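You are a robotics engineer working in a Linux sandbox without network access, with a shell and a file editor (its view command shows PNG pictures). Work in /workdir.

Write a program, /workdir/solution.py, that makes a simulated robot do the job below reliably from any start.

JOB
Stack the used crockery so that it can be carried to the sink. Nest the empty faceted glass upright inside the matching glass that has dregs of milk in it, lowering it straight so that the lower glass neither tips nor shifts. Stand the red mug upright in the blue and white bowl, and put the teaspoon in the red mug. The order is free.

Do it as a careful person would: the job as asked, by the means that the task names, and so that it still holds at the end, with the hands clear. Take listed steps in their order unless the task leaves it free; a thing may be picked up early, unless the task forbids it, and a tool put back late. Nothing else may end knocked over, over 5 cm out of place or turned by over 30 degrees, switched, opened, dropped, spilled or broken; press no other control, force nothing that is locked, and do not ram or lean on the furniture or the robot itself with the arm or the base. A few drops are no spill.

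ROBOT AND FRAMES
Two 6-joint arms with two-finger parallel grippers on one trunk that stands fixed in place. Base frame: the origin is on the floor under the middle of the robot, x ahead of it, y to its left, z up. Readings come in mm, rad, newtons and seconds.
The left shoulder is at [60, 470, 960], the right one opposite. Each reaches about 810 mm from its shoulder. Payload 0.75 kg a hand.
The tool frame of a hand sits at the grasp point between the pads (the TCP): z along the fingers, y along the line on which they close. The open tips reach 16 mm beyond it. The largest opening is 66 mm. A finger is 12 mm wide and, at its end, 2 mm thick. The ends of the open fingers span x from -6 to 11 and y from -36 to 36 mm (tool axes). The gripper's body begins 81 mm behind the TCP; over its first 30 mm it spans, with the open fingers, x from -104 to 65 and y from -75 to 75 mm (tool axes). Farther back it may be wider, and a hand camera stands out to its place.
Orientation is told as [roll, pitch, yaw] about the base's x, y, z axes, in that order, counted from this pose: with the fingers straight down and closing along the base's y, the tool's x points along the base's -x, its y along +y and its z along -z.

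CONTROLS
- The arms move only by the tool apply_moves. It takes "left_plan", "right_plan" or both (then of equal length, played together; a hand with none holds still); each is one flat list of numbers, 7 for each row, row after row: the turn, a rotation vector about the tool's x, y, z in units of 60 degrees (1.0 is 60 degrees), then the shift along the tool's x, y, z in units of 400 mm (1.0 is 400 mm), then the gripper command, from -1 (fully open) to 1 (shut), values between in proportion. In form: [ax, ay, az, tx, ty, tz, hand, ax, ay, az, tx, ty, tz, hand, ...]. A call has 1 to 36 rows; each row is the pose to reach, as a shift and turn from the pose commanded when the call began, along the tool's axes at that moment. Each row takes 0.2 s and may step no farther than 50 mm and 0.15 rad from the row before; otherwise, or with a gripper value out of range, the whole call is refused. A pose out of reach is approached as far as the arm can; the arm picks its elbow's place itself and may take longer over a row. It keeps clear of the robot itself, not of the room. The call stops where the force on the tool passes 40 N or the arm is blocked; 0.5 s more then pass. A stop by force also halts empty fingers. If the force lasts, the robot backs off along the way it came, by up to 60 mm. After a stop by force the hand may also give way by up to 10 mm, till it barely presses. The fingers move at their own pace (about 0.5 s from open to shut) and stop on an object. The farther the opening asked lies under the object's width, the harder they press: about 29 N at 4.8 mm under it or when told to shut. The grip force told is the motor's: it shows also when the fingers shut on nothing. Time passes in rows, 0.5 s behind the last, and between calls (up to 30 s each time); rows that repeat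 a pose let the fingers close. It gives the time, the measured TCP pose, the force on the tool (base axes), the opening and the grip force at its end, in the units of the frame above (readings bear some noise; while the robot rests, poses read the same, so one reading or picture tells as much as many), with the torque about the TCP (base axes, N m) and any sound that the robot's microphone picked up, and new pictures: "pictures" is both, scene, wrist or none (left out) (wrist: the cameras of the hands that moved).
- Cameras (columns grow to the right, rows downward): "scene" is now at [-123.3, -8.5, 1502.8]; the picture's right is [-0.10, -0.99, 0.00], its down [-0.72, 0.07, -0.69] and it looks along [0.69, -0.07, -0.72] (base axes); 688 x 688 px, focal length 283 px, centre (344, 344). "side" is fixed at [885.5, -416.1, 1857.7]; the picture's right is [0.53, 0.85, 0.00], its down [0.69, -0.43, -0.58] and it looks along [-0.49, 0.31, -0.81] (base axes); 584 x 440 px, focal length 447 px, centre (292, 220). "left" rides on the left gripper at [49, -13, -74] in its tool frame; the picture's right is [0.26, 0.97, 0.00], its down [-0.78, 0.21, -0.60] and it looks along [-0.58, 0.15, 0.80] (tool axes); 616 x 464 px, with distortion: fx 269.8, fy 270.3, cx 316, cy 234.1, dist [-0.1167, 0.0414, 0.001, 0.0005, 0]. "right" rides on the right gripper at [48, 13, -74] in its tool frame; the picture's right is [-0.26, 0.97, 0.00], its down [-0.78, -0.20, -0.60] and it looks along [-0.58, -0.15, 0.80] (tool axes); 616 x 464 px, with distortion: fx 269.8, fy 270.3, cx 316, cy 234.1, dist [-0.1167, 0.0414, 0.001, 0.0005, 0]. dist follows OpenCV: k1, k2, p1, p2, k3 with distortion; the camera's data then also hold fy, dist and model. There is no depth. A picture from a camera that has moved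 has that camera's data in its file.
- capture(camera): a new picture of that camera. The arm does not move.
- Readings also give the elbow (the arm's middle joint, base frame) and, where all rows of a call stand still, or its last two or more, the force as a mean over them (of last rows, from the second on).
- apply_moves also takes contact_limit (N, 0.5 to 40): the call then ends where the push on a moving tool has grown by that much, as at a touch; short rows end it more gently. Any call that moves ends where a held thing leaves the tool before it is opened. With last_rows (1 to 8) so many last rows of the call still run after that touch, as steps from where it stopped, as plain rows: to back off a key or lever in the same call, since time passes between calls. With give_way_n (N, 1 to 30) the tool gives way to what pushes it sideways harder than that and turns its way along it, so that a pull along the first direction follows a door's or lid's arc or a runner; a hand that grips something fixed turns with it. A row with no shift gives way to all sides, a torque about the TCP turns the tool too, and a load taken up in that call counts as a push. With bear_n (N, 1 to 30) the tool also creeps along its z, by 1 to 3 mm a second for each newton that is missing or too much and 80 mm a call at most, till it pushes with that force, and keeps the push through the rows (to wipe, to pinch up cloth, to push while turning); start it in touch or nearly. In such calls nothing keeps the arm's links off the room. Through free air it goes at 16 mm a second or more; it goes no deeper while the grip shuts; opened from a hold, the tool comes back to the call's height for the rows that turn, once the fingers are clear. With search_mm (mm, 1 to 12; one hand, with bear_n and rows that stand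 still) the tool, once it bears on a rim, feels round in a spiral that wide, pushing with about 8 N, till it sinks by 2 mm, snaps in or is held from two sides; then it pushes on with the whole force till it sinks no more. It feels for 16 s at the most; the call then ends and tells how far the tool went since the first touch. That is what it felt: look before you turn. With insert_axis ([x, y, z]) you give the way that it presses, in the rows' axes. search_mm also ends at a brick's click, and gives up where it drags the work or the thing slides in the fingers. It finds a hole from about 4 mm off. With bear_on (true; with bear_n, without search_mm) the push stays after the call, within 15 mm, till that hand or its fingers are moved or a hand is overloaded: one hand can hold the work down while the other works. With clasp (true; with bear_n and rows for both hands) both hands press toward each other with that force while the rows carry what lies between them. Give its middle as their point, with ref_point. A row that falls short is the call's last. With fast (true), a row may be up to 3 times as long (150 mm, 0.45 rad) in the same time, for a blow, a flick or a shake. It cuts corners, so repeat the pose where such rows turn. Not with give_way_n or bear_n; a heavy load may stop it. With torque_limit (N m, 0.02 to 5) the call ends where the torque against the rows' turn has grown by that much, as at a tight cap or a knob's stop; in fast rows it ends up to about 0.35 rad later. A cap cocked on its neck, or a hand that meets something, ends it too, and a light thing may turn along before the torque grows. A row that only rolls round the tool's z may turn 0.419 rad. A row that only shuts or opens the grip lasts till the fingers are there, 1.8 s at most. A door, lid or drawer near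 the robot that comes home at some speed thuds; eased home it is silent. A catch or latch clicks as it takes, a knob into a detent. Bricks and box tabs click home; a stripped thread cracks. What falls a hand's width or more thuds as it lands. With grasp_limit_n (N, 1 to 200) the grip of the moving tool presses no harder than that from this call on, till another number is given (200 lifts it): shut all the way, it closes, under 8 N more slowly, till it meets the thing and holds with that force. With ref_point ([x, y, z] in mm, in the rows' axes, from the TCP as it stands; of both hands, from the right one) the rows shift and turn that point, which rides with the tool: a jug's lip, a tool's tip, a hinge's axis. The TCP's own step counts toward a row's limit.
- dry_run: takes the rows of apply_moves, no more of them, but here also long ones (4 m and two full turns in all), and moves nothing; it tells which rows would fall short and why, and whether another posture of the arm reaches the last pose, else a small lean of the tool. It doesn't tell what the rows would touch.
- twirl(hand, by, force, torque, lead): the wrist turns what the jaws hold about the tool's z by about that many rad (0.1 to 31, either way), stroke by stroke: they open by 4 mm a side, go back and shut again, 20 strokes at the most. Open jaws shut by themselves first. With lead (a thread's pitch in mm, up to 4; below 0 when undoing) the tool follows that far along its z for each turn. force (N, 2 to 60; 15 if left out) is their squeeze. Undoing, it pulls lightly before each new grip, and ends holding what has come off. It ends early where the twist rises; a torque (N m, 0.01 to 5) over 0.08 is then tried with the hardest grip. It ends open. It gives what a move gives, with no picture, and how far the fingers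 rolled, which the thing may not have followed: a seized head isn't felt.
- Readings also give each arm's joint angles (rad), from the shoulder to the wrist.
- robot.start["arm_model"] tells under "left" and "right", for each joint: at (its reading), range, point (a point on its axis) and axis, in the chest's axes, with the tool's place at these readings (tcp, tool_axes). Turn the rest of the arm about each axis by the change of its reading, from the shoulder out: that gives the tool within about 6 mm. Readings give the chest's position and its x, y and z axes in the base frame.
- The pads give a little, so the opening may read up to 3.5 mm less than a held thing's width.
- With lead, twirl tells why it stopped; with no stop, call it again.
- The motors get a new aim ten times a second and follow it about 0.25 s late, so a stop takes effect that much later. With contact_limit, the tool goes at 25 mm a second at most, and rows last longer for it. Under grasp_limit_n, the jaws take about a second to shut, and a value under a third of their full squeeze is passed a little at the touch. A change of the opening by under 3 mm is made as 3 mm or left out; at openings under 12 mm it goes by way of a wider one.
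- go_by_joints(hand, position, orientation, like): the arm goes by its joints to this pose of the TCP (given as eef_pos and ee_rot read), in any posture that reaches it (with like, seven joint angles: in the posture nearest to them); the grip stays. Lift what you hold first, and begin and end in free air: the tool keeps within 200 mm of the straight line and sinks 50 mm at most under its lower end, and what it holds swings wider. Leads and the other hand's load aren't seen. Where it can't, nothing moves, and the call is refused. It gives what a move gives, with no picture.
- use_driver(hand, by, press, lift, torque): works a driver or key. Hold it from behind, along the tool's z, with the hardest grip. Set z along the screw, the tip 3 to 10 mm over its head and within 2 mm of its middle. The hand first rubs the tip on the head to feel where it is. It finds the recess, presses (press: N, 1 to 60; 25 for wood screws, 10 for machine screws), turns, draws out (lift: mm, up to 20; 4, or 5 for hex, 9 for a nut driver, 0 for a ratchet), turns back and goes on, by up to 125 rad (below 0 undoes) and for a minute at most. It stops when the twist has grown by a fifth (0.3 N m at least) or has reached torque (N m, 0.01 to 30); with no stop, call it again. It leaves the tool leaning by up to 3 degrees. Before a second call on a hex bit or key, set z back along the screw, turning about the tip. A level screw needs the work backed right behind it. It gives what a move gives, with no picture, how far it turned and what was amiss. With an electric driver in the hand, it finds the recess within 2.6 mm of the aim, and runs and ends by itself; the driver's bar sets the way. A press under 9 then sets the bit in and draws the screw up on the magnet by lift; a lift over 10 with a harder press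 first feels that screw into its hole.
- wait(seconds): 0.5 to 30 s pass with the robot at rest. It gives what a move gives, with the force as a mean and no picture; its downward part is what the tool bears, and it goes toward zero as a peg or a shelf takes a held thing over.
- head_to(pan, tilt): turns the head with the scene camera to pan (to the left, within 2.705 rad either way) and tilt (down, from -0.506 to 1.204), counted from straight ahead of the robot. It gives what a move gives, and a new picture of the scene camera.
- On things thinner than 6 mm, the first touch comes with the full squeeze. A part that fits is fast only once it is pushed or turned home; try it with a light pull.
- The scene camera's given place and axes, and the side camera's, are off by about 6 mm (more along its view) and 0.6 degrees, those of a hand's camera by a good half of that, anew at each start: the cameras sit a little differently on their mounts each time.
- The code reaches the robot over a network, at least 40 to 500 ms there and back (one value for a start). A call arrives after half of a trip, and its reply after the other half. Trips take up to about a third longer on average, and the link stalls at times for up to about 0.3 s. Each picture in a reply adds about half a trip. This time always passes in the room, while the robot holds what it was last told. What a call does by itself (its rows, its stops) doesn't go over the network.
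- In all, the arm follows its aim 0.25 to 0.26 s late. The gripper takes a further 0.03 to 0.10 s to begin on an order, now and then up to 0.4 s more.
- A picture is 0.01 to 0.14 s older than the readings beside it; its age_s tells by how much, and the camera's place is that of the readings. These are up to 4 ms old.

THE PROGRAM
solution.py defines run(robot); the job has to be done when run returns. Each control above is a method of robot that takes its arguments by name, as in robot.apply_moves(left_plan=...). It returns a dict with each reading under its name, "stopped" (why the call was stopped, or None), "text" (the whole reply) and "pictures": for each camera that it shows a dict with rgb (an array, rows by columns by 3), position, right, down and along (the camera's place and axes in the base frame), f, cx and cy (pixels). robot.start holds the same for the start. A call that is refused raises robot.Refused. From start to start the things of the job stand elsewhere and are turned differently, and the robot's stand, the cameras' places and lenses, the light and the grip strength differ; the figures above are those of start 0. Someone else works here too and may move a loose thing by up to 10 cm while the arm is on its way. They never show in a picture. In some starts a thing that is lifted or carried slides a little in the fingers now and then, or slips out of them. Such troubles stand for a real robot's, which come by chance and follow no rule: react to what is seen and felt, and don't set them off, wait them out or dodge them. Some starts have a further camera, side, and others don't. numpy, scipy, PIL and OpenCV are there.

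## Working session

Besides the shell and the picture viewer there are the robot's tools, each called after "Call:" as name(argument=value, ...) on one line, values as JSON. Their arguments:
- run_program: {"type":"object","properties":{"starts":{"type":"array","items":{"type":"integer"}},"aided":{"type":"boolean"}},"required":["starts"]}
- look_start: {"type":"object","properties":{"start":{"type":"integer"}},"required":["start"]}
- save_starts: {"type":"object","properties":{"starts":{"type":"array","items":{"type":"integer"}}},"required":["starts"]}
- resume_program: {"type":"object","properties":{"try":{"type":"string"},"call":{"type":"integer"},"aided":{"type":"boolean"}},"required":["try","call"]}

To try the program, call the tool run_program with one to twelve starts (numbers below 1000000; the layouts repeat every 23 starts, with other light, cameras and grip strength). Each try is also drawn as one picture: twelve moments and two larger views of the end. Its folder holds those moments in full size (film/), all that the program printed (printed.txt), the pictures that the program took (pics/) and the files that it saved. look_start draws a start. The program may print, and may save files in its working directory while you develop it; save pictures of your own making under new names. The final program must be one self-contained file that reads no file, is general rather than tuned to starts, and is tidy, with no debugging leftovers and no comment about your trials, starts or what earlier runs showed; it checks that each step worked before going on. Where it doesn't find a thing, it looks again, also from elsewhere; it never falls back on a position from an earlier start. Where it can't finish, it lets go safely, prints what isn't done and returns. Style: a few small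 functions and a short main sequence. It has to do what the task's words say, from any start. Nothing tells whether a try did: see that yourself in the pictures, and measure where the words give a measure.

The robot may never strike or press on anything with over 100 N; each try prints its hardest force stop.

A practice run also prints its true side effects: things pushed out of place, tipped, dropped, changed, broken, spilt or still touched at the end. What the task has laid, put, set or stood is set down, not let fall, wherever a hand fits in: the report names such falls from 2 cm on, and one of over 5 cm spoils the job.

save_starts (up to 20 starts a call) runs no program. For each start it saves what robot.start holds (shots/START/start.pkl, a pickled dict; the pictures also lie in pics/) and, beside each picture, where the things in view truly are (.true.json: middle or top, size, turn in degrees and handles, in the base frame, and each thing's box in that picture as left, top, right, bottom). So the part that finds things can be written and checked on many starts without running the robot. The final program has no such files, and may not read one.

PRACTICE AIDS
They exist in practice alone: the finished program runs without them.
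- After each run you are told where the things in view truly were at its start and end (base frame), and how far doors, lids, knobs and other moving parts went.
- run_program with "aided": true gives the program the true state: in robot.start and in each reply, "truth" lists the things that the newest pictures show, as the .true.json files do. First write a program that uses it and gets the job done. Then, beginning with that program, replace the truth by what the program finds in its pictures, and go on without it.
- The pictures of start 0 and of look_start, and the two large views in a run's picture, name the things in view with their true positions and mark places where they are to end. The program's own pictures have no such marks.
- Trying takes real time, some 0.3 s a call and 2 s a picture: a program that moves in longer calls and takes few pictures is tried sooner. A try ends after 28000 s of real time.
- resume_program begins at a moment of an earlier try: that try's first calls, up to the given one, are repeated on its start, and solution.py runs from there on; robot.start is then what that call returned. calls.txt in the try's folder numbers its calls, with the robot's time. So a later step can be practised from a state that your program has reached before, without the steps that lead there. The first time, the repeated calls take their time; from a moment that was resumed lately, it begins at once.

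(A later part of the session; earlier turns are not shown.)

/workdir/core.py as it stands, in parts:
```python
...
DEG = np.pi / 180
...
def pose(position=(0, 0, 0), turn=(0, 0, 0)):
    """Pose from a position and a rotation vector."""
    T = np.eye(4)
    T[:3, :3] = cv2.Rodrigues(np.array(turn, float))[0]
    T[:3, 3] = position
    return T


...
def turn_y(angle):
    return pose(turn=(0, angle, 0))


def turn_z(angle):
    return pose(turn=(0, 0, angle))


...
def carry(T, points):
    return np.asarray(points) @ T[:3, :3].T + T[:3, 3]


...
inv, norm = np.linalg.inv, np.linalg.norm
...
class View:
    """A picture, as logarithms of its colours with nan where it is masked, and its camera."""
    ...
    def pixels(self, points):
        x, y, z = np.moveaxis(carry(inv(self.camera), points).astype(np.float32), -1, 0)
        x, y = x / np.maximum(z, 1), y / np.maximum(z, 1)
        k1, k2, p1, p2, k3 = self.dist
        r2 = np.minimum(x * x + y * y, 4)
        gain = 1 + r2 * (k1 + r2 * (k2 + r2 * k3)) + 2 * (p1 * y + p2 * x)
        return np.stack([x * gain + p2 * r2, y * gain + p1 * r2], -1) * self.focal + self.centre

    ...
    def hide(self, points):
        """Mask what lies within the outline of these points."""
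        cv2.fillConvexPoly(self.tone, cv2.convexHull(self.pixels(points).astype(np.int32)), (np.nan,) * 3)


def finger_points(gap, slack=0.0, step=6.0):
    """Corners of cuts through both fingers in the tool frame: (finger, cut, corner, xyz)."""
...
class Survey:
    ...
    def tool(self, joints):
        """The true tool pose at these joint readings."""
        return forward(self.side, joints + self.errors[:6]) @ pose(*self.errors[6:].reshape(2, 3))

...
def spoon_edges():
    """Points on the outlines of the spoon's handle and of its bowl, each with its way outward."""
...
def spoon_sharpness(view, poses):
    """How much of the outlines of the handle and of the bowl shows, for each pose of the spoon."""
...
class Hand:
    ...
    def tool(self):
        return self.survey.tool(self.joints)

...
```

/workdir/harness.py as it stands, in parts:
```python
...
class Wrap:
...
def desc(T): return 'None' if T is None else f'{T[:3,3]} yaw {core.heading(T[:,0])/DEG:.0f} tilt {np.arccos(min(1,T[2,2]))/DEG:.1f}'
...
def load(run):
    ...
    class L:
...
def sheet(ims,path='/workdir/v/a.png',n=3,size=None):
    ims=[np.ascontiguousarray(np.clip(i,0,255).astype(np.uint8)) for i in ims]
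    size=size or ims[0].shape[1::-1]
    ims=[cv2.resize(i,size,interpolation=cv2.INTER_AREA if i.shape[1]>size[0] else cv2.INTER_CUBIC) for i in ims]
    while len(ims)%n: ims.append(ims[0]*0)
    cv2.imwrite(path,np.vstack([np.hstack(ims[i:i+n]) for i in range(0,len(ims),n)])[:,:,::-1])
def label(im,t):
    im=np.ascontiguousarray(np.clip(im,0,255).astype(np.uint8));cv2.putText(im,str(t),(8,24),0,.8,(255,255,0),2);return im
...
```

View /workdir/v/a.png

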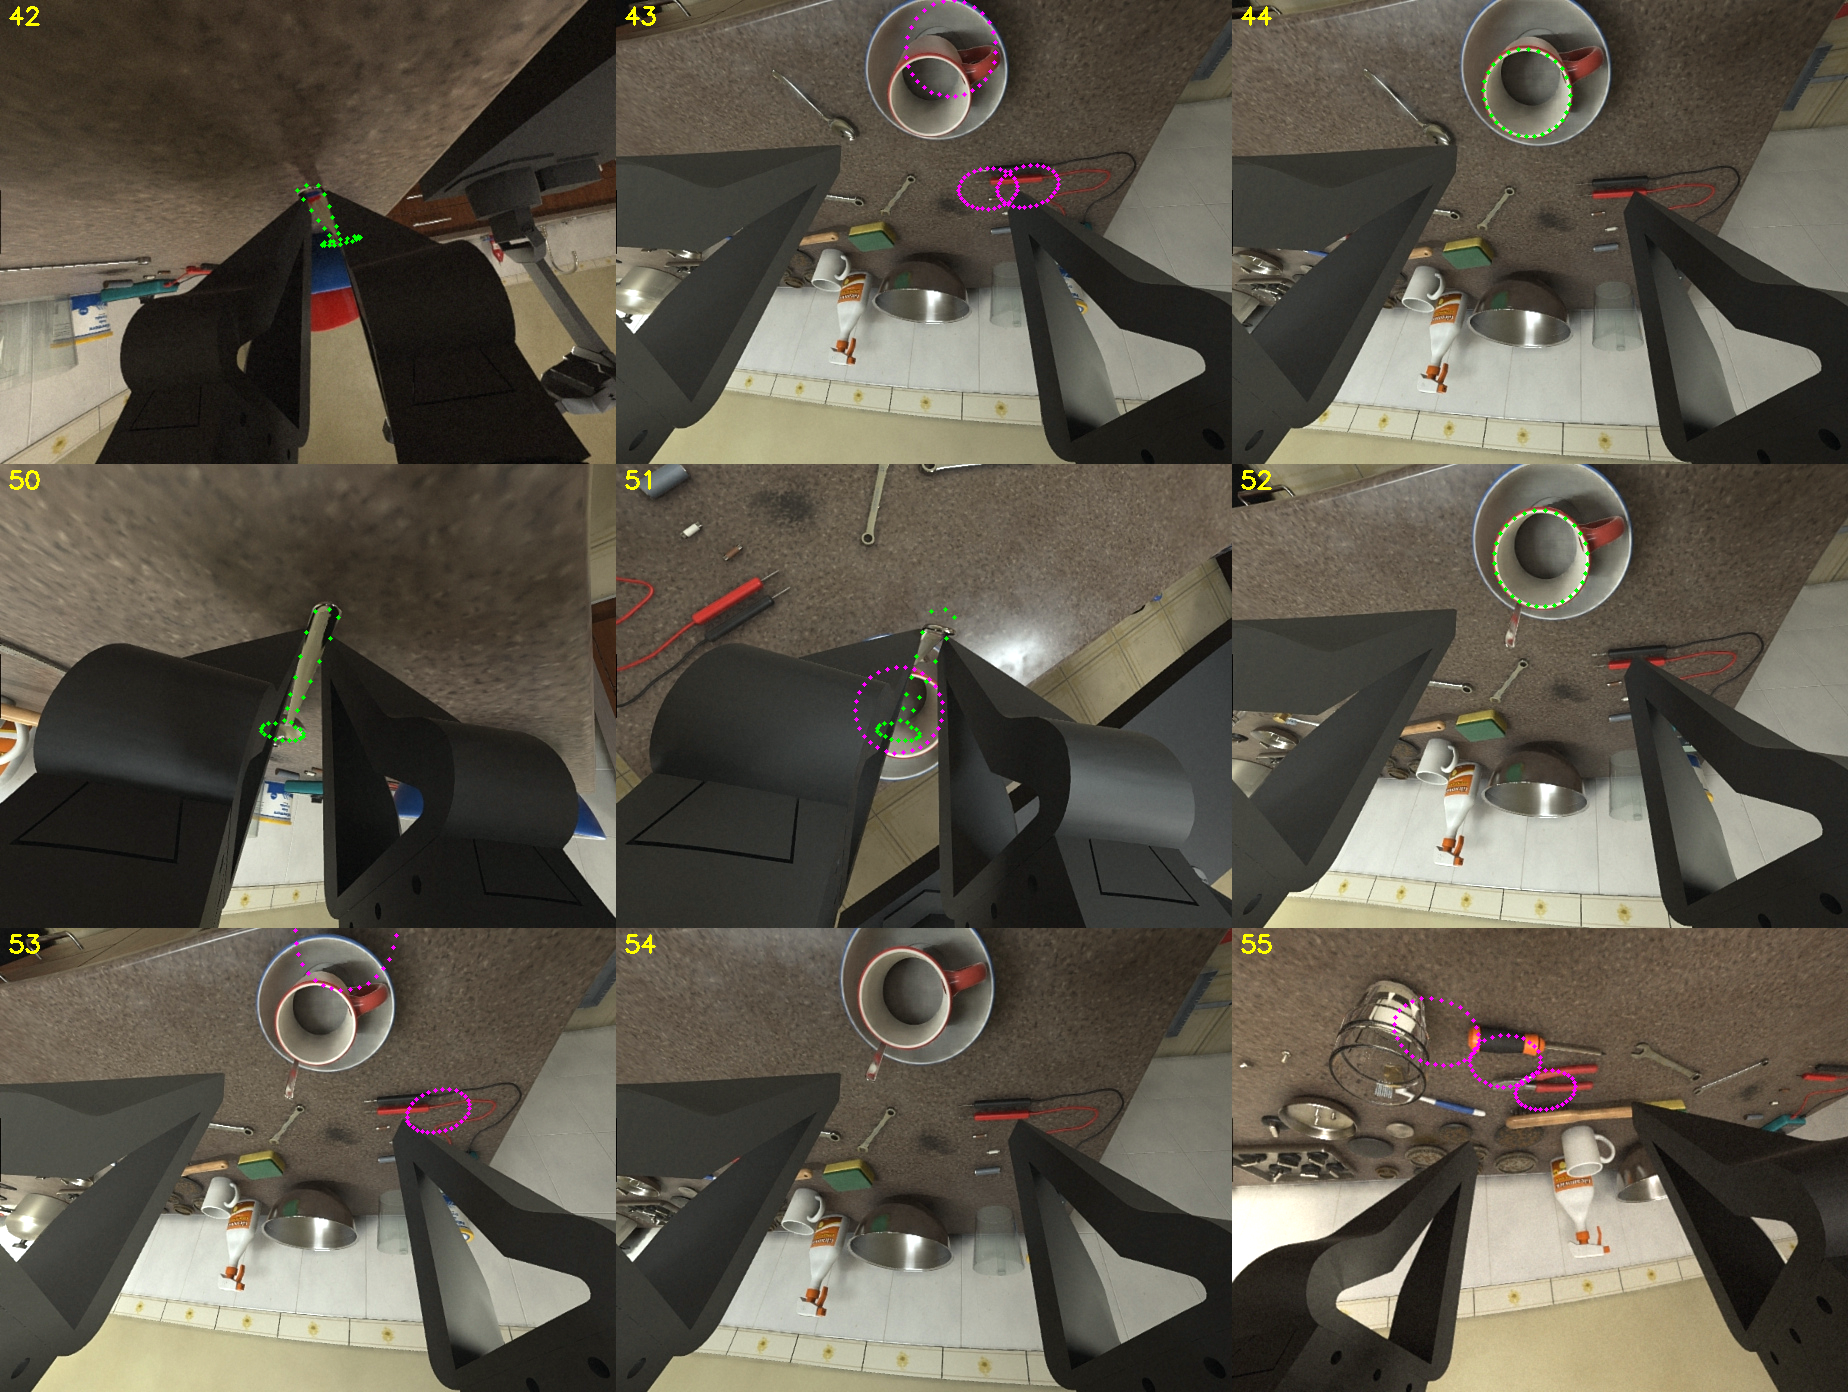

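```bash
cd /workdir
cat > t40.py <<'E'
import sys,glob
from harness import *
from core import *
ims=[]
for d in sorted(glob.glob('runs/01[0-9]_start*')):
    run=d[5:]
    try: L=load(run+'/..'+'/'+run)
    except Exception as e: print(run,e);continue
    for n,c in enumerate([c for c in L.calls if c[0]=='held' and c[1]=='teaspoon']):
        k=c[2];v=L[k];T=c[3]
        tr=[t for t in v.truth if t['name']=='teaspoon']
        h=inv(v.tool)@T
        print(run,k,desc(T),'lean',round(np.arcsin(h[2,0])/DEG),'facing',np.sign(h[0,0]),tr and (tr[0]['tilt'],tr[0]['yaw'],(carry(T,(0,0,7))-tr[0]['centre'])),v.gap)
        if run[:3]!='012': continue
        im=np.clip(v.rgb*1.3,0,255).astype(np.uint8)
        im=cv2.resize(im,None,fx=2,fy=2,interpolation=cv2.INTER_CUBIC)
        for u in v.pixels(carry(T,spoon_edges()[0].reshape(-1,3))): cv2.circle(im,tuple(np.clip(2*u+.5,-99,1999).astype(int)),1,(0,255,0),-1)
        ims.append(label(im[140:700,480:790],f"{run[9:]} {k}"))
sheet(ims,n=6)
E
python3 t40.py
```

```text
010_start1 58 [273.4 205.9 932.6] yaw -123 tilt 0.1 lean 10 facing -1.0 (3, -124.0, array([ 6.4,  8.9, -0.4])) 8.5
010_start1 59 [273.4 205.9 932.6] yaw -123 tilt 0.1 lean 10 facing -1.0 (3, -124.0, array([ 6.4,  8.9, -0.4])) 8.5
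010_start1 60 [ 371.5  344.9 1123.8] yaw 91 tilt 68.2 lean 10 facing -1.0 (73, 91.0, array([-2.5,  1.4, 12.4])) 8.5
010_start1 61 [ 301.1  385.9 1100.8] yaw 91 tilt 67.9 lean 10 facing -1.0 (77, 91.0, array([-1.9,  4.3, 13.4])) 8.5
010_start1 68 [391.2 197.3 931.4] yaw -31 tilt 0.7 lean 20 facing -1.0 (5, -33.0, array([ 3.3,  0.2, -0.6])) 8.1
010_start1 69 [391.2 197.3 931.4] yaw -31 tilt 0.7 lean 20 facing -1.0 (5, -33.0, array([ 3.3,  0.2, -0.6])) 8.1
010_start1 70 [ 301.7  305.3 1121.9] yaw 92 tilt 67.7 lean 20 facing -1.0 (72, 92.0, array([-1.4,  3.8, -2.4])) 8.1
010_start1 71 [ 306.5  383.  1115.8] yaw 105 tilt 68.2 lean 20 facing -1.0 (78, 106.0, array([-4.1,  8.3, -2.6])) 8.1
010_start4 76 [298.5 139.4 930. ] yaw -97 tilt 0.4 lean 25 facing -1.0 (5, -98.0, array([ 1.5, 10.3,  5. ])) 8.2
010_start4 77 [298.5 139.4 930. ] yaw -97 tilt 0.4 lean 25 facing -1.0 (6, -98.0, array([ 2.5, 10.3,  5. ])) 8.2
010_start4 78 [ 308.9  357.7 1122.1] yaw -166 tilt 67.5 lean 25 facing -1.0 (75, -169.0, array([-5.4,  0.1, 12.7])) 8.2
010_start4 79 [ 415.   367.5 1121.9] yaw -149 tilt 68.1 lean 25 facing -1.0 (77, -150.0, array([-6.7,  0.3, 12.5])) 8.2
010_start4 86 [334.7  47.9 930.6] yaw -89 tilt 0.8 lean 25 facing -1.0 (1, -90.0, array([ 1.8,  6.8, -1.4])) 8.2
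010_start4 87 [334.7  47.9 930.6] yaw -89 tilt 0.8 lean 25 facing -1.0 (1, -90.0, array([ 1.8,  6.8, -1.4])) 8.2
010_start4 88 [ 307.6  355.4 1122. ] yaw -165 tilt 67.4 lean 25 facing -1.0 (71, -166.0, array([-1.7,  0.8,  6.7])) 8.2
010_start4 89 [ 414.3  370.  1122.2] yaw -149 tilt 67.8 lean 25 facing -1.0 (71, -150.0, array([-2.3,  1.8,  6.9])) 8.2
011_start0 55 [422.7  30.  935.4] yaw 98 tilt 0.1 lean 40 facing -1.0 (0, 98.0, array([5.7, 1. , 0.4])) 8.0
011_start0 62 [478.1  50.5 937.7] yaw -0 tilt 0.4 lean 25 facing -1.0 (1, 0.0, array([-3.9,  0.5,  0.7])) 8.0
011_start0 63 [ 454.3  321.  1124.6] yaw 103 tilt 66.5 lean 25 facing -1.0 (68, 101.0, array([-3.5,  3.2, -0.6])) 8.0
011_start0 64 [ 448.3  212.7 1116.9] yaw 91 tilt 65.6 lean 25 facing -1.0 (68, 90.0, array([-2.7,  4.1, -0.2])) 8.0
011_start15 list index out of range
011_start17 55 [360.9 -16.8 937.5] yaw 128 tilt 0.4 lean 30 facing -1.0 (2, 128.0, array([-2.1,  1.2, -0.5])) 8.1
011_start17 62 [426.8  51.7 935.2] yaw 0 tilt 0.2 lean 25 facing -1.0 (5, -1.0, array([-2.2,  1.7,  0.2])) 7.8
011_start17 63 [ 342.9  354.4 1117.9] yaw 120 tilt 66.4 lean 25 facing -1.0 (67, 117.0, array([-4.3,  0.9, -0.3])) 7.8
011_start17 64 [ 389.5  258.9 1118.2] yaw 104 tilt 66.2 lean 25 facing -1.0 (67, 101.0, array([-4.2,  1.1,  0. ])) 7.8
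011_start20 61 [343.1   7.6 931.7] yaw 107 tilt 0.3 lean -5 facing -1.0 (2, 107.0, array([-0.9, -0.5, -0.3])) 8.3
011_start20 62 [ 396.2  286.9 1114.6] yaw -136 tilt 65.8 lean -5 facing -1.0 (65, -137.0, array([ 0.6, -1.6,  1.5])) 8.3
011_start20 63 [ 395.8  288.6 1117. ] yaw -136 tilt 65.9 lean -5 facing -1.0 (66, -137.0, array([ 1.2, -0.9,  0.8])) 8.3
011_start20 64 [ 376.1  300.7 1105.9] yaw -136 tilt 65.9 lean -5 facing -1.0 (66, -137.0, array([ 0.6, -0.9,  0.8])) 8.3
011_start20 65 [ 397.   283.9 1105.9] yaw -135 tilt 65.8 lean -5 facing -1.0 (65, -136.0, array([ 0.5, -1.6,  0.8])) 8.3
011_start20 66 [ 118.9   64.4 1106.6] yaw 3 tilt 74.2 lean -5 facing -1.0 (74, 1.0, array([-0.4,  0.4,  0.5])) 8.3
011_start22 73 [ 324.2 -109.2  935.6] yaw 102 tilt 0.2 lean -25 facing -1.0 (1, 100.0, array([-3.8, -0.2,  0.6])) 7.6
011_start22 80 [363.8 -49.  935.7] yaw 179 tilt 0.3 lean -15 facing -1.0 (1, 178.0, array([-5.1,  1.9, -0.3])) 7.6
011_start22 81 [ 460.2 -196.2 1118.1] yaw 179 tilt 65.5 lean -15 facing -1.0 (66, 178.0, array([-3.2,  2.8,  0. ])) 7.6
011_start22 82 [ 443.1 -197.5 1121.3] yaw -165 tilt 66.1 lean -15 facing -1.0 (66, -166.0, array([-3.1,  2.9,  0.1])) 7.6
011_start22 83 [ 455.9 -194.6 1124.4] yaw -165 tilt 66.2 lean -15 facing -1.0 (66, -166.0, array([-3.3,  2.7, -0.8])) 7.6
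011_start22 84 [ 423.9 -119.2 1124. ] yaw -165 tilt 66.2 lean -15 facing -1.0 (66, -166.0, array([-4.3,  2.1, -0.2])) 7.6
011_start7 list index out of range
012_start0 36 [414.1  32.8 939.5] yaw 98 tilt 0.4 lean -20 facing -1.0 (1, 98.0, array([-2.8,  2.8,  0.5])) 7.4
012_start0 43 [479.8 400.  935.2] yaw 30 tilt 0.6 lean -5 facing -1.0 (1, 29.0, array([-3.3, -0. ,  0.2])) 8.2
012_start0 44 [ 454.7  228.2 1122. ] yaw -135 tilt 65.8 lean -5 facing -1.0 (67, -137.0, array([-2.9,  0.7,  0.8])) 8.2
012_start15 42 [439.8  83.4 940.8] yaw 97 tilt 0.7 lean 45 facing -1.0 (1, 99.0, array([-0.2, -2.7, -0.2])) 8.2
012_start15 50 [494.7 104.4 938.4] yaw 33 tilt 0.9 lean 30 facing -1.0 (0, 33.0, array([ 4.6, -0.6,  0.4])) 8.2
012_start15 51 [ 468.6  277.8 1120.7] yaw 135 tilt 66.1 lean 30 facing -1.0 (97, -37.0, array([-18. ,  18.3,   6.5])) 7.8
012_start16 30 [360.7  74.4 935. ] yaw 120 tilt 0.4 lean -5 facing 1.0 (1, 120.0, array([2.8, 2.4, 0. ])) 8.2
012_start16 31 [ 462.2  282.7 1117. ] yaw -167 tilt 74.2 lean -5 facing 1.0 (74, -166.0, array([ 3.7, -1. , -2.1])) 8.2
012_start20 38 [360.6   8.2 936. ] yaw 106 tilt 0.7 lean 25 facing -1.0 (0, 108.0, array([17.7,  1.1, -0. ])) 8.1
012_start20 45 [361.1 -48.3 935.7] yaw -29 tilt 0.3 lean 25 facing -1.0 (2, -30.0, array([ 0.1,  0.7, -1.3])) 8.3
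012_start20 46 [ 389.   257.6 1121.8] yaw 74 tilt 66.2 lean 25 facing -1.0 (67, 71.0, array([-1.4,  0.8, -0.4])) 8.3
012_start22 36 [ 320.5 -108.3  933.5] yaw 102 tilt 0.4 lean 5 facing -1.0 (3, 101.0, array([-4.4,  1.8, -0.5])) 8.2
012_start22 37 [ 395.7  127.7 1117.8] yaw -134 tilt 74.7 lean 5 facing -1.0 (76, -138.0, array([-7.1,  1.9, -0.4])) 8.2
012_start7 35 [433.7 -91.1 933.7] yaw -110 tilt 0.3 lean -25 facing -1.0 (0, -109.0, array([-3.3,  0.9, -1.3])) 7.6
012_start7 42 [ 445.3 -101.7  938.5] yaw -89 tilt 0.8 lean 40 facing -1.0 (1, -89.0, array([-6.8, -1.6,  0.5])) 8.0
012_start7 43 [ 469.   245.8 1128.2] yaw -165 tilt 74.5 lean 40 facing -1.0 (78, -165.0, array([-10.6,  -1.8,  -1.9])) 8.0
```

View /workdir/v/a.png

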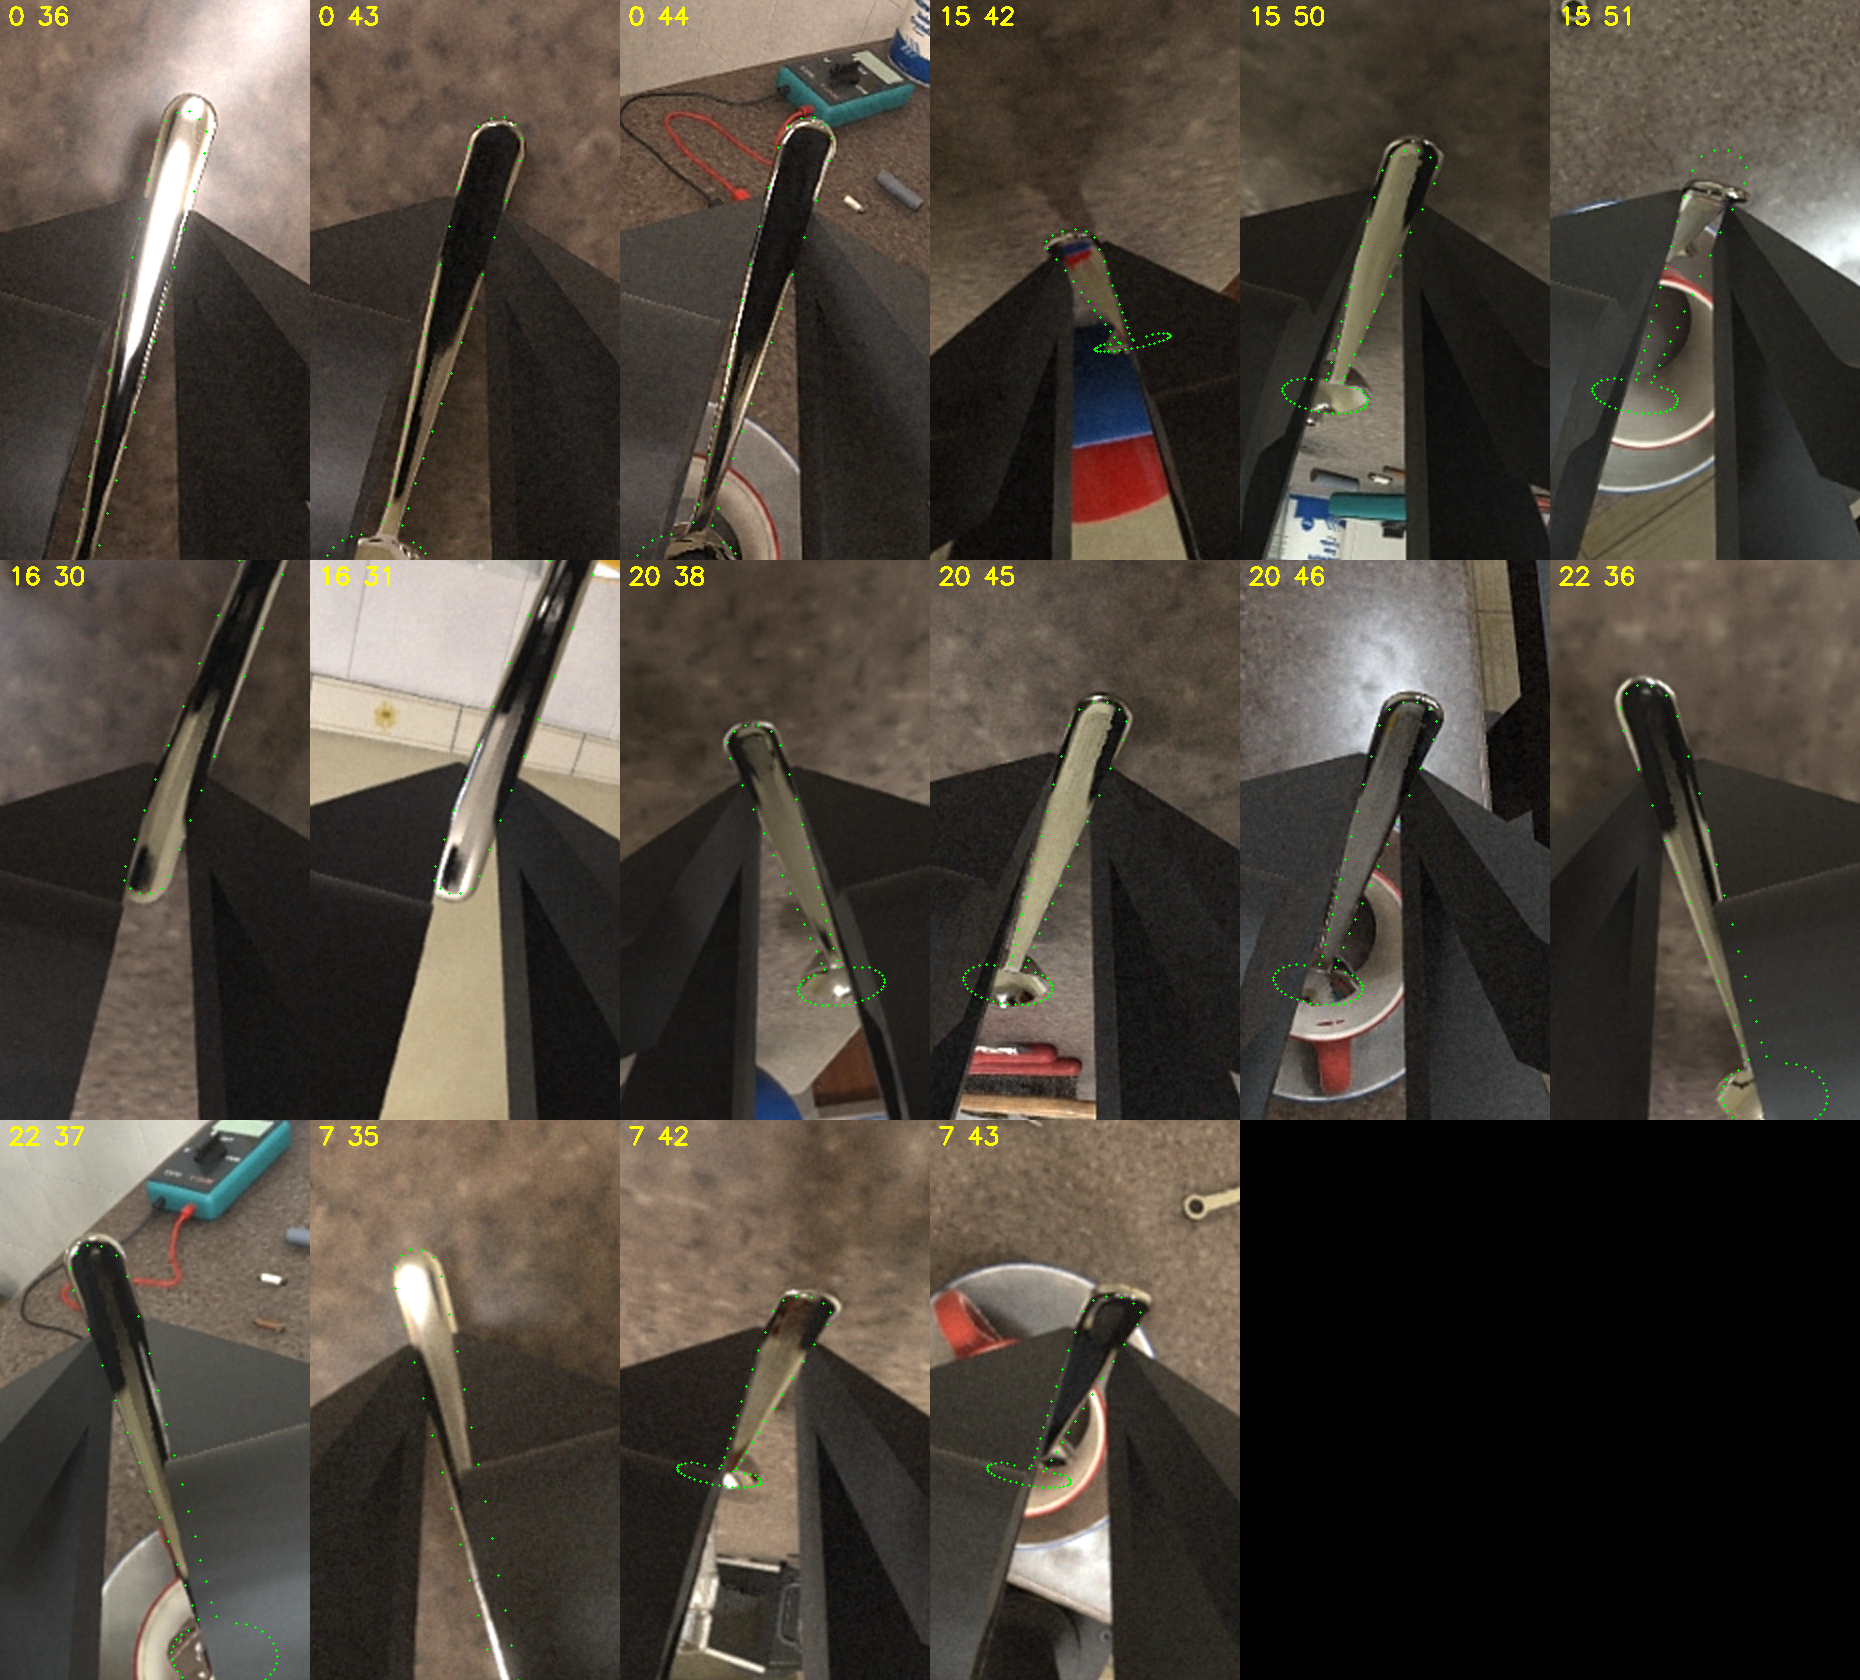

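```bash
cd /workdir; cat > t41.py <<'E'
import sys,glob,os
from harness import *
from core import *
def data():
    if os.path.exists('v/spoonheld.pkl'): return pickle.load(open('v/spoonheld.pkl','rb'))
    out=[]
    for d in sorted(glob.glob('runs/01[0-9]_start*')):
        run=d[5:]
        try: L=load(run+'/..'+'/'+run)
        except Exception as e: continue
        for n,c in enumerate([c for c in L.calls if c[0]=='held' and c[1]=='teaspoon']):
            k=c[2];v=L[k];T=c[3]
            tr=[t for t in v.truth if t['name']=='teaspoon']
            nom=np.arccos(T[2,2])/DEG
            out.append((run,k,v,inv(v.tool)@T,tr[0]['tilt']-nom))
    pickle.dump(out,open('v/spoonheld.pkl','wb'));return out
if __name__=='__main__':
  ths=np.arange(-16,80,4)
  print(' '*36,*[f'{t:3d}' for t in ths])
  for run,k,v,h,true in data():
    P=np.array([[h@pose((-48,0,3))@turn_z(y*DEG)@turn_y(t*DEG)@pose((48+s,dy,-3)) for s in (-8,-6,-4,-2,0,2,4,6,8) for y in (-3,-2,-1,0,1,2,3) for dy in (-1,-.5,0,.5,1)] for t in ths])
    sc=spoon_sharpness(v,v.tool@P.reshape(-1,4,4)).reshape(len(ths),-1,2).sum(-1).max(1)
    print(f'{run:12s} {k} lean {np.arcsin(h[2,0])/DEG:4.0f} true {true:3.0f} {ths[sc.argmax()]:3d}|',*[f'{s*50:3.0f}' for s in sc])
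E
python3 t41.py
```

```text
                                     -16 -12  -8  -4   0   4   8  12  16  20  24  28  32  36  40  44  48  52  56  60  64  68  72  76
010_start1   58 lean   10 true   3  16|  63  64  65  65  65  65  67  67  68  67  67  68  67  67  67  66  65  65  65  65  65  57  56  51
010_start1   59 lean   10 true   3  16|  63  64  65  65  65  66  67  67  68  67  67  67  67  67  67  66  65  65  65  65  65  58  54  49
010_start1   60 lean   10 true   5  28|  66  64  66  66  67  66  65  66  67  67  67  67  67  67  67  66  65  65  65  65  66  58  54  52
010_start1   61 lean   10 true   9   8|  66  66  66  68  67  67  68  67  67  67  67  67  67  68  67  66  65  65  65  65  65  56  51  50
010_start1   68 lean   20 true   4  -8|  69  70  70  70  70  70  70  70  70  69  67  67  66  65  65  65  65  65  60  56  55  56  55  53
010_start1   69 lean   20 true   4  -8|  69  69  70  70  70  70  70  70  70  68  67  68  67  65  65  65  65  65  59  56  56  54  55  52
010_start1   70 lean   20 true   4  -8|  69  69  70  70  70  70  70  70  70  70  69  68  68  65  65  65  65  65  61  57  56  55  55  57
010_start1   71 lean   20 true  10  -8|  69  70  73  70  70  70  70  70  70  69  69  68  67  66  65  65  65  65  63  61  59  58  57  57
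010_start4   76 lean   25 true   5   8|  65  65  64  65  64  67  67  67  67  67  66  66  65  65  65  65  66  49  42  40  41  43  44  43
010_start4   77 lean   25 true   6   8|  66  66  65  66  65  66  67  67  67  67  67  66  66  65  65  65  66  49  42  40  40  44  45  44
010_start4   78 lean   25 true   7  16|  67  66  67  66  68  68  67  68  69  67  68  66  65  65  65  65  67  60  52  49  46  44  47  40
010_start4   79 lean   25 true   9   4|  64  64  64  65  65  68  67  67  68  67  67  66  65  65  65  65  64  51  44  46  51  45  44  44
010_start4   86 lean   25 true   0  20|  66  68  68  68  68  68  68  68  68  69  68  67  65  65  65  65  64  53  48  43  42  41  41  44
010_start4   87 lean   25 true   0  20|  66  68  68  68  68  68  68  68  68  69  68  67  65  65  65  65  65  53  49  43  41  42  42  43
010_start4   88 lean   25 true   4  24|  69  68  68  68  68  68  68  69  69  69  69  67  65  65  65  65  65  62  57  49  49  46  51  40
010_start4   89 lean   25 true   3  20|  67  68  68  68  68  68  68  68  68  69  68  65  65  65  65  65  63  54  49  47  52  47  47  48
011_start0   55 lean   40 true  -0 -12|  68  69  69  69  69  69  69  67  66  66  65  65  65  60  56  49  48  47  46  44  44  43  44  43
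011_start0   62 lean   25 true   1 -16|  73  69  69  69  69  69  70  70  69  68  67  66  65  65  65  65  65  60  55  55  54  50  44  47
011_start0   63 lean   25 true   1  12|  70  70  69  70  70  69  70  70  69  69  68  66  65  65  65  65  65  62  69  69  59  64  61  59
011_start0   64 lean   25 true   2  -4|  69  69  69  72  71  69  70  70  69  68  68  66  65  65  65  65  65  56  55  58  53  49  46  44
011_start17  55 lean   30 true   2  12|  69  69  69  69  69  69  69  70  68  69  66  66  65  65  65  64  55  52  51  46  44  41  43  40
011_start17  62 lean   25 true   5   0|  65  66  69  69  72  69  69  69  68  67  67  67  66  65  65  63  59  53  49  47  45  42  39  37
011_start17  63 lean   25 true   1   0|  65  67  69  69  71  69  70  70  69  70  67  67  67  66  65  65  61  55  59  57  54  44  59  53
011_start17  64 lean   25 true   1   4|  66  66  69  69  71  72  69  69  69  68  66  66  67  66  66  64  59  54  53  50  50  44  42  41
011_start20  61 lean   -5 true   2   0|  71  71  69  73  78  74  73  71  72  73  74  74  76  75  74  74  74  75  74  72  66  69  67  68
011_start20  62 lean   -5 true  -1  -4|  71  76  78  82  81  79  75  75  73  75  77  78  77  74  75  74  71  72  70  68  68  68  68  66
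011_start20  63 lean   -5 true   0   0|  71  75  76  78  80  79  75  75  73  76  77  78  77  76  76  73  72  72  69  69  67  66  66  67
011_start20  64 lean   -5 true   0   0|  69  67  71  75  80  77  74  72  72  71  74  76  74  74  74  74  73  71  70  68  67  66  66  67
011_start20  65 lean   -5 true  -1  -4|  70  76  79  83  81  78  77  75  71  73  78  78  77  77  75  74  72  72  71  68  68  70  68  69
011_start20  66 lean   -5 true  -0   4|  65  65  66  68  76  76  74  71  69  72  72  74  75  71  71  72  72  72  71  67  65  66  67  66
011_start22  73 lean  -25 true   1   0|  68  70  70  70  72  71  68  68  69  68  67  69  69  68  66  66  66  66  66  66  66  66  66  66
011_start22  80 lean  -15 true   1   4|  66  65  66  71  70  71  70  70  70  70  70  70  70  70  69  69  68  68  67  67  66  67  65  65
011_start22  81 lean  -15 true   0  -8|  71  74  77  72  71  73  71  70  70  70  69  70  70  70  68  69  68  68  68  68  68  67  65  65
011_start22  82 lean  -15 true  -0   0|  71  72  72  76  76  71  70  70  70  70  70  70  70  69  70  70  69  68  68  68  68  68  65  65
011_start22  83 lean  -15 true  -0  -8|  72  72  76  73  71  71  70  70  70  70  70  70  70  69  70  69  68  68  67  67  67  66  65  65
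011_start22  84 lean  -15 true  -0   0|  70  69  67  70  72  70  70  70  69  70  70  69  70  69  69  69  68  68  68  68  67  67  65  65
012_start0   36 lean  -20 true   1   0|  71  71  71  72  76  74  72  71  71  70  70  70  70  70  70  70  70  69  68  67  67  66  66  65
012_start0   43 lean   -5 true   0   0|  67  67  67  68  75  70  69  69  70  69  70  70  70  70  70  69  69  69  68  66  65  65  65  65
012_start0   44 lean   -5 true   1  -8|  74  73  79  75  76  73  72  72  71  71  70  70  70  70  69  68  68  67  68  66  65  65  65  66
012_start15  42 lean   45 true   0  -4|  67  68  68  69  68  69  68  66  66  65  61  53  52  50  48  44  44  45  45  44  45  45  43  45
012_start15  50 lean   30 true  -1   0|  67  66  63  65  73  71  66  69  69  69  68  66  66  65  65  64  57  54  53  50  47  43  42  41
012_start15  51 lean   30 true  31  12|  60  62  63  64  65  67  68  71  69  71  70  65  65  66  67  65  55  50  49  46  45  45  48  48
012_start16  30 lean   -5 true   1  -8|  72  72  73  73  73  73  73  73  73  73  73  72  71  70  69  70  68  68  67  63  56  51  51  52
012_start16  31 lean   -5 true  -0  40|  73  73  73  73  73  73  73  73  73  73  73  73  72  73  75  73  71  72  69  64  59  53  51  51
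012_start20  38 lean   25 true  -1   8|  65  65  65  67  69  69  69  69  69  67  66  66  66  65  65  65  64  54  54  50  45  42  44  40
012_start20  45 lean   25 true   2   0|  71  67  69  69  76  70  67  66  68  69  67  65  64  61  62  61  60  55  55  55  52  50  47  47
012_start20  46 lean   25 true   1   0|  76  70  70  72  77  74  75  76  74  72  73  69  67  63  62  62  61  58  55  58  56  51  50  48
012_start22  36 lean    5 true   3   0|  69  69  69  69  70  70  70  70  70  70  70  70  69  68  68  67  66  65  65  65  65  65  55  53
012_start22  37 lean    5 true   1 -12|  71  74  71  70  70  70  70  70  70  70  70  69  68  68  68  68  66  65  65  65  65  65  57  59
012_start7   35 lean  -25 true  -0   8|  70  70  70  69  72  69  73  70  69  69  69  69  70  70  69  70  70  69  67  67  67  66  66  66
012_start7   42 lean   40 true   0 -16|  69  69  69  69  69  69  69  67  66  65  65  65  64  52  53  49  44  44  40  41  41  41  39  40
012_start7   43 lean   40 true   4 -12|  69  69  69  69  69  69  69  69  67  66  65  65  65  54  56  52  46  48  48  45  46  46  48  50
```

```bash
cd /workdir; cat > t42.py <<'E'
from t41 import *
def bare(v,slack=0.):
    w=View({**v.pic0}) if hasattr(v,'pic0') else None
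    import copy;w=copy.copy(v);w.tone=np.log(v.rgb.astype(np.float32)+10)
    eye=carry(inv(v.tool),v.camera[:3,3])
    f=finger_points(v.gap,slack=slack)[int(eye[1]<0)]
    for near,far in zip(f,f[1:]): w.hide(carry(v.tool,np.r_[near,far]))
    return w
if __name__=='__main__':
  ims=[]
  for run,k,v,h,true in data():
    if (run[4:],k) not in [('start1',61),('start1',71),('start4',79),('start0',64),('start17',63),('start20',63),('start22',81),('start0',44),('start15',50),('start15',51),('start16',31),('start20',46),('start22',37),('start7',43),('start7',35),('start15',42),('start22',36),('start0',36)]: continue
    w=bare(v);im=np.clip(v.rgb*1.5,0,255).astype(np.uint8)
    m=np.isnan(w.tone[...,0]);im[m,2]=np.minimum(im[m,2].astype(int)+70,255)
    im=cv2.resize(im,None,fx=2,fy=2,interpolation=cv2.INTER_CUBIC)
    T=v.tool@h@pose((-48,0,3))@turn_y(true*DEG)@pose((48,0,-3))
    for u in v.pixels(carry(T,spoon_edges()[0].reshape(-1,3))): cv2.circle(im,tuple(np.clip(2*u+.5,-99,1999).astype(int)),1,(0,255,0),-1)
    ims.append(label(im[240:860,480:790],f"{run[9:]} {k} {true:.0f}"))
  sheet(ims,n=6)
E
python3 t42.py
```

```text
(no output)
```

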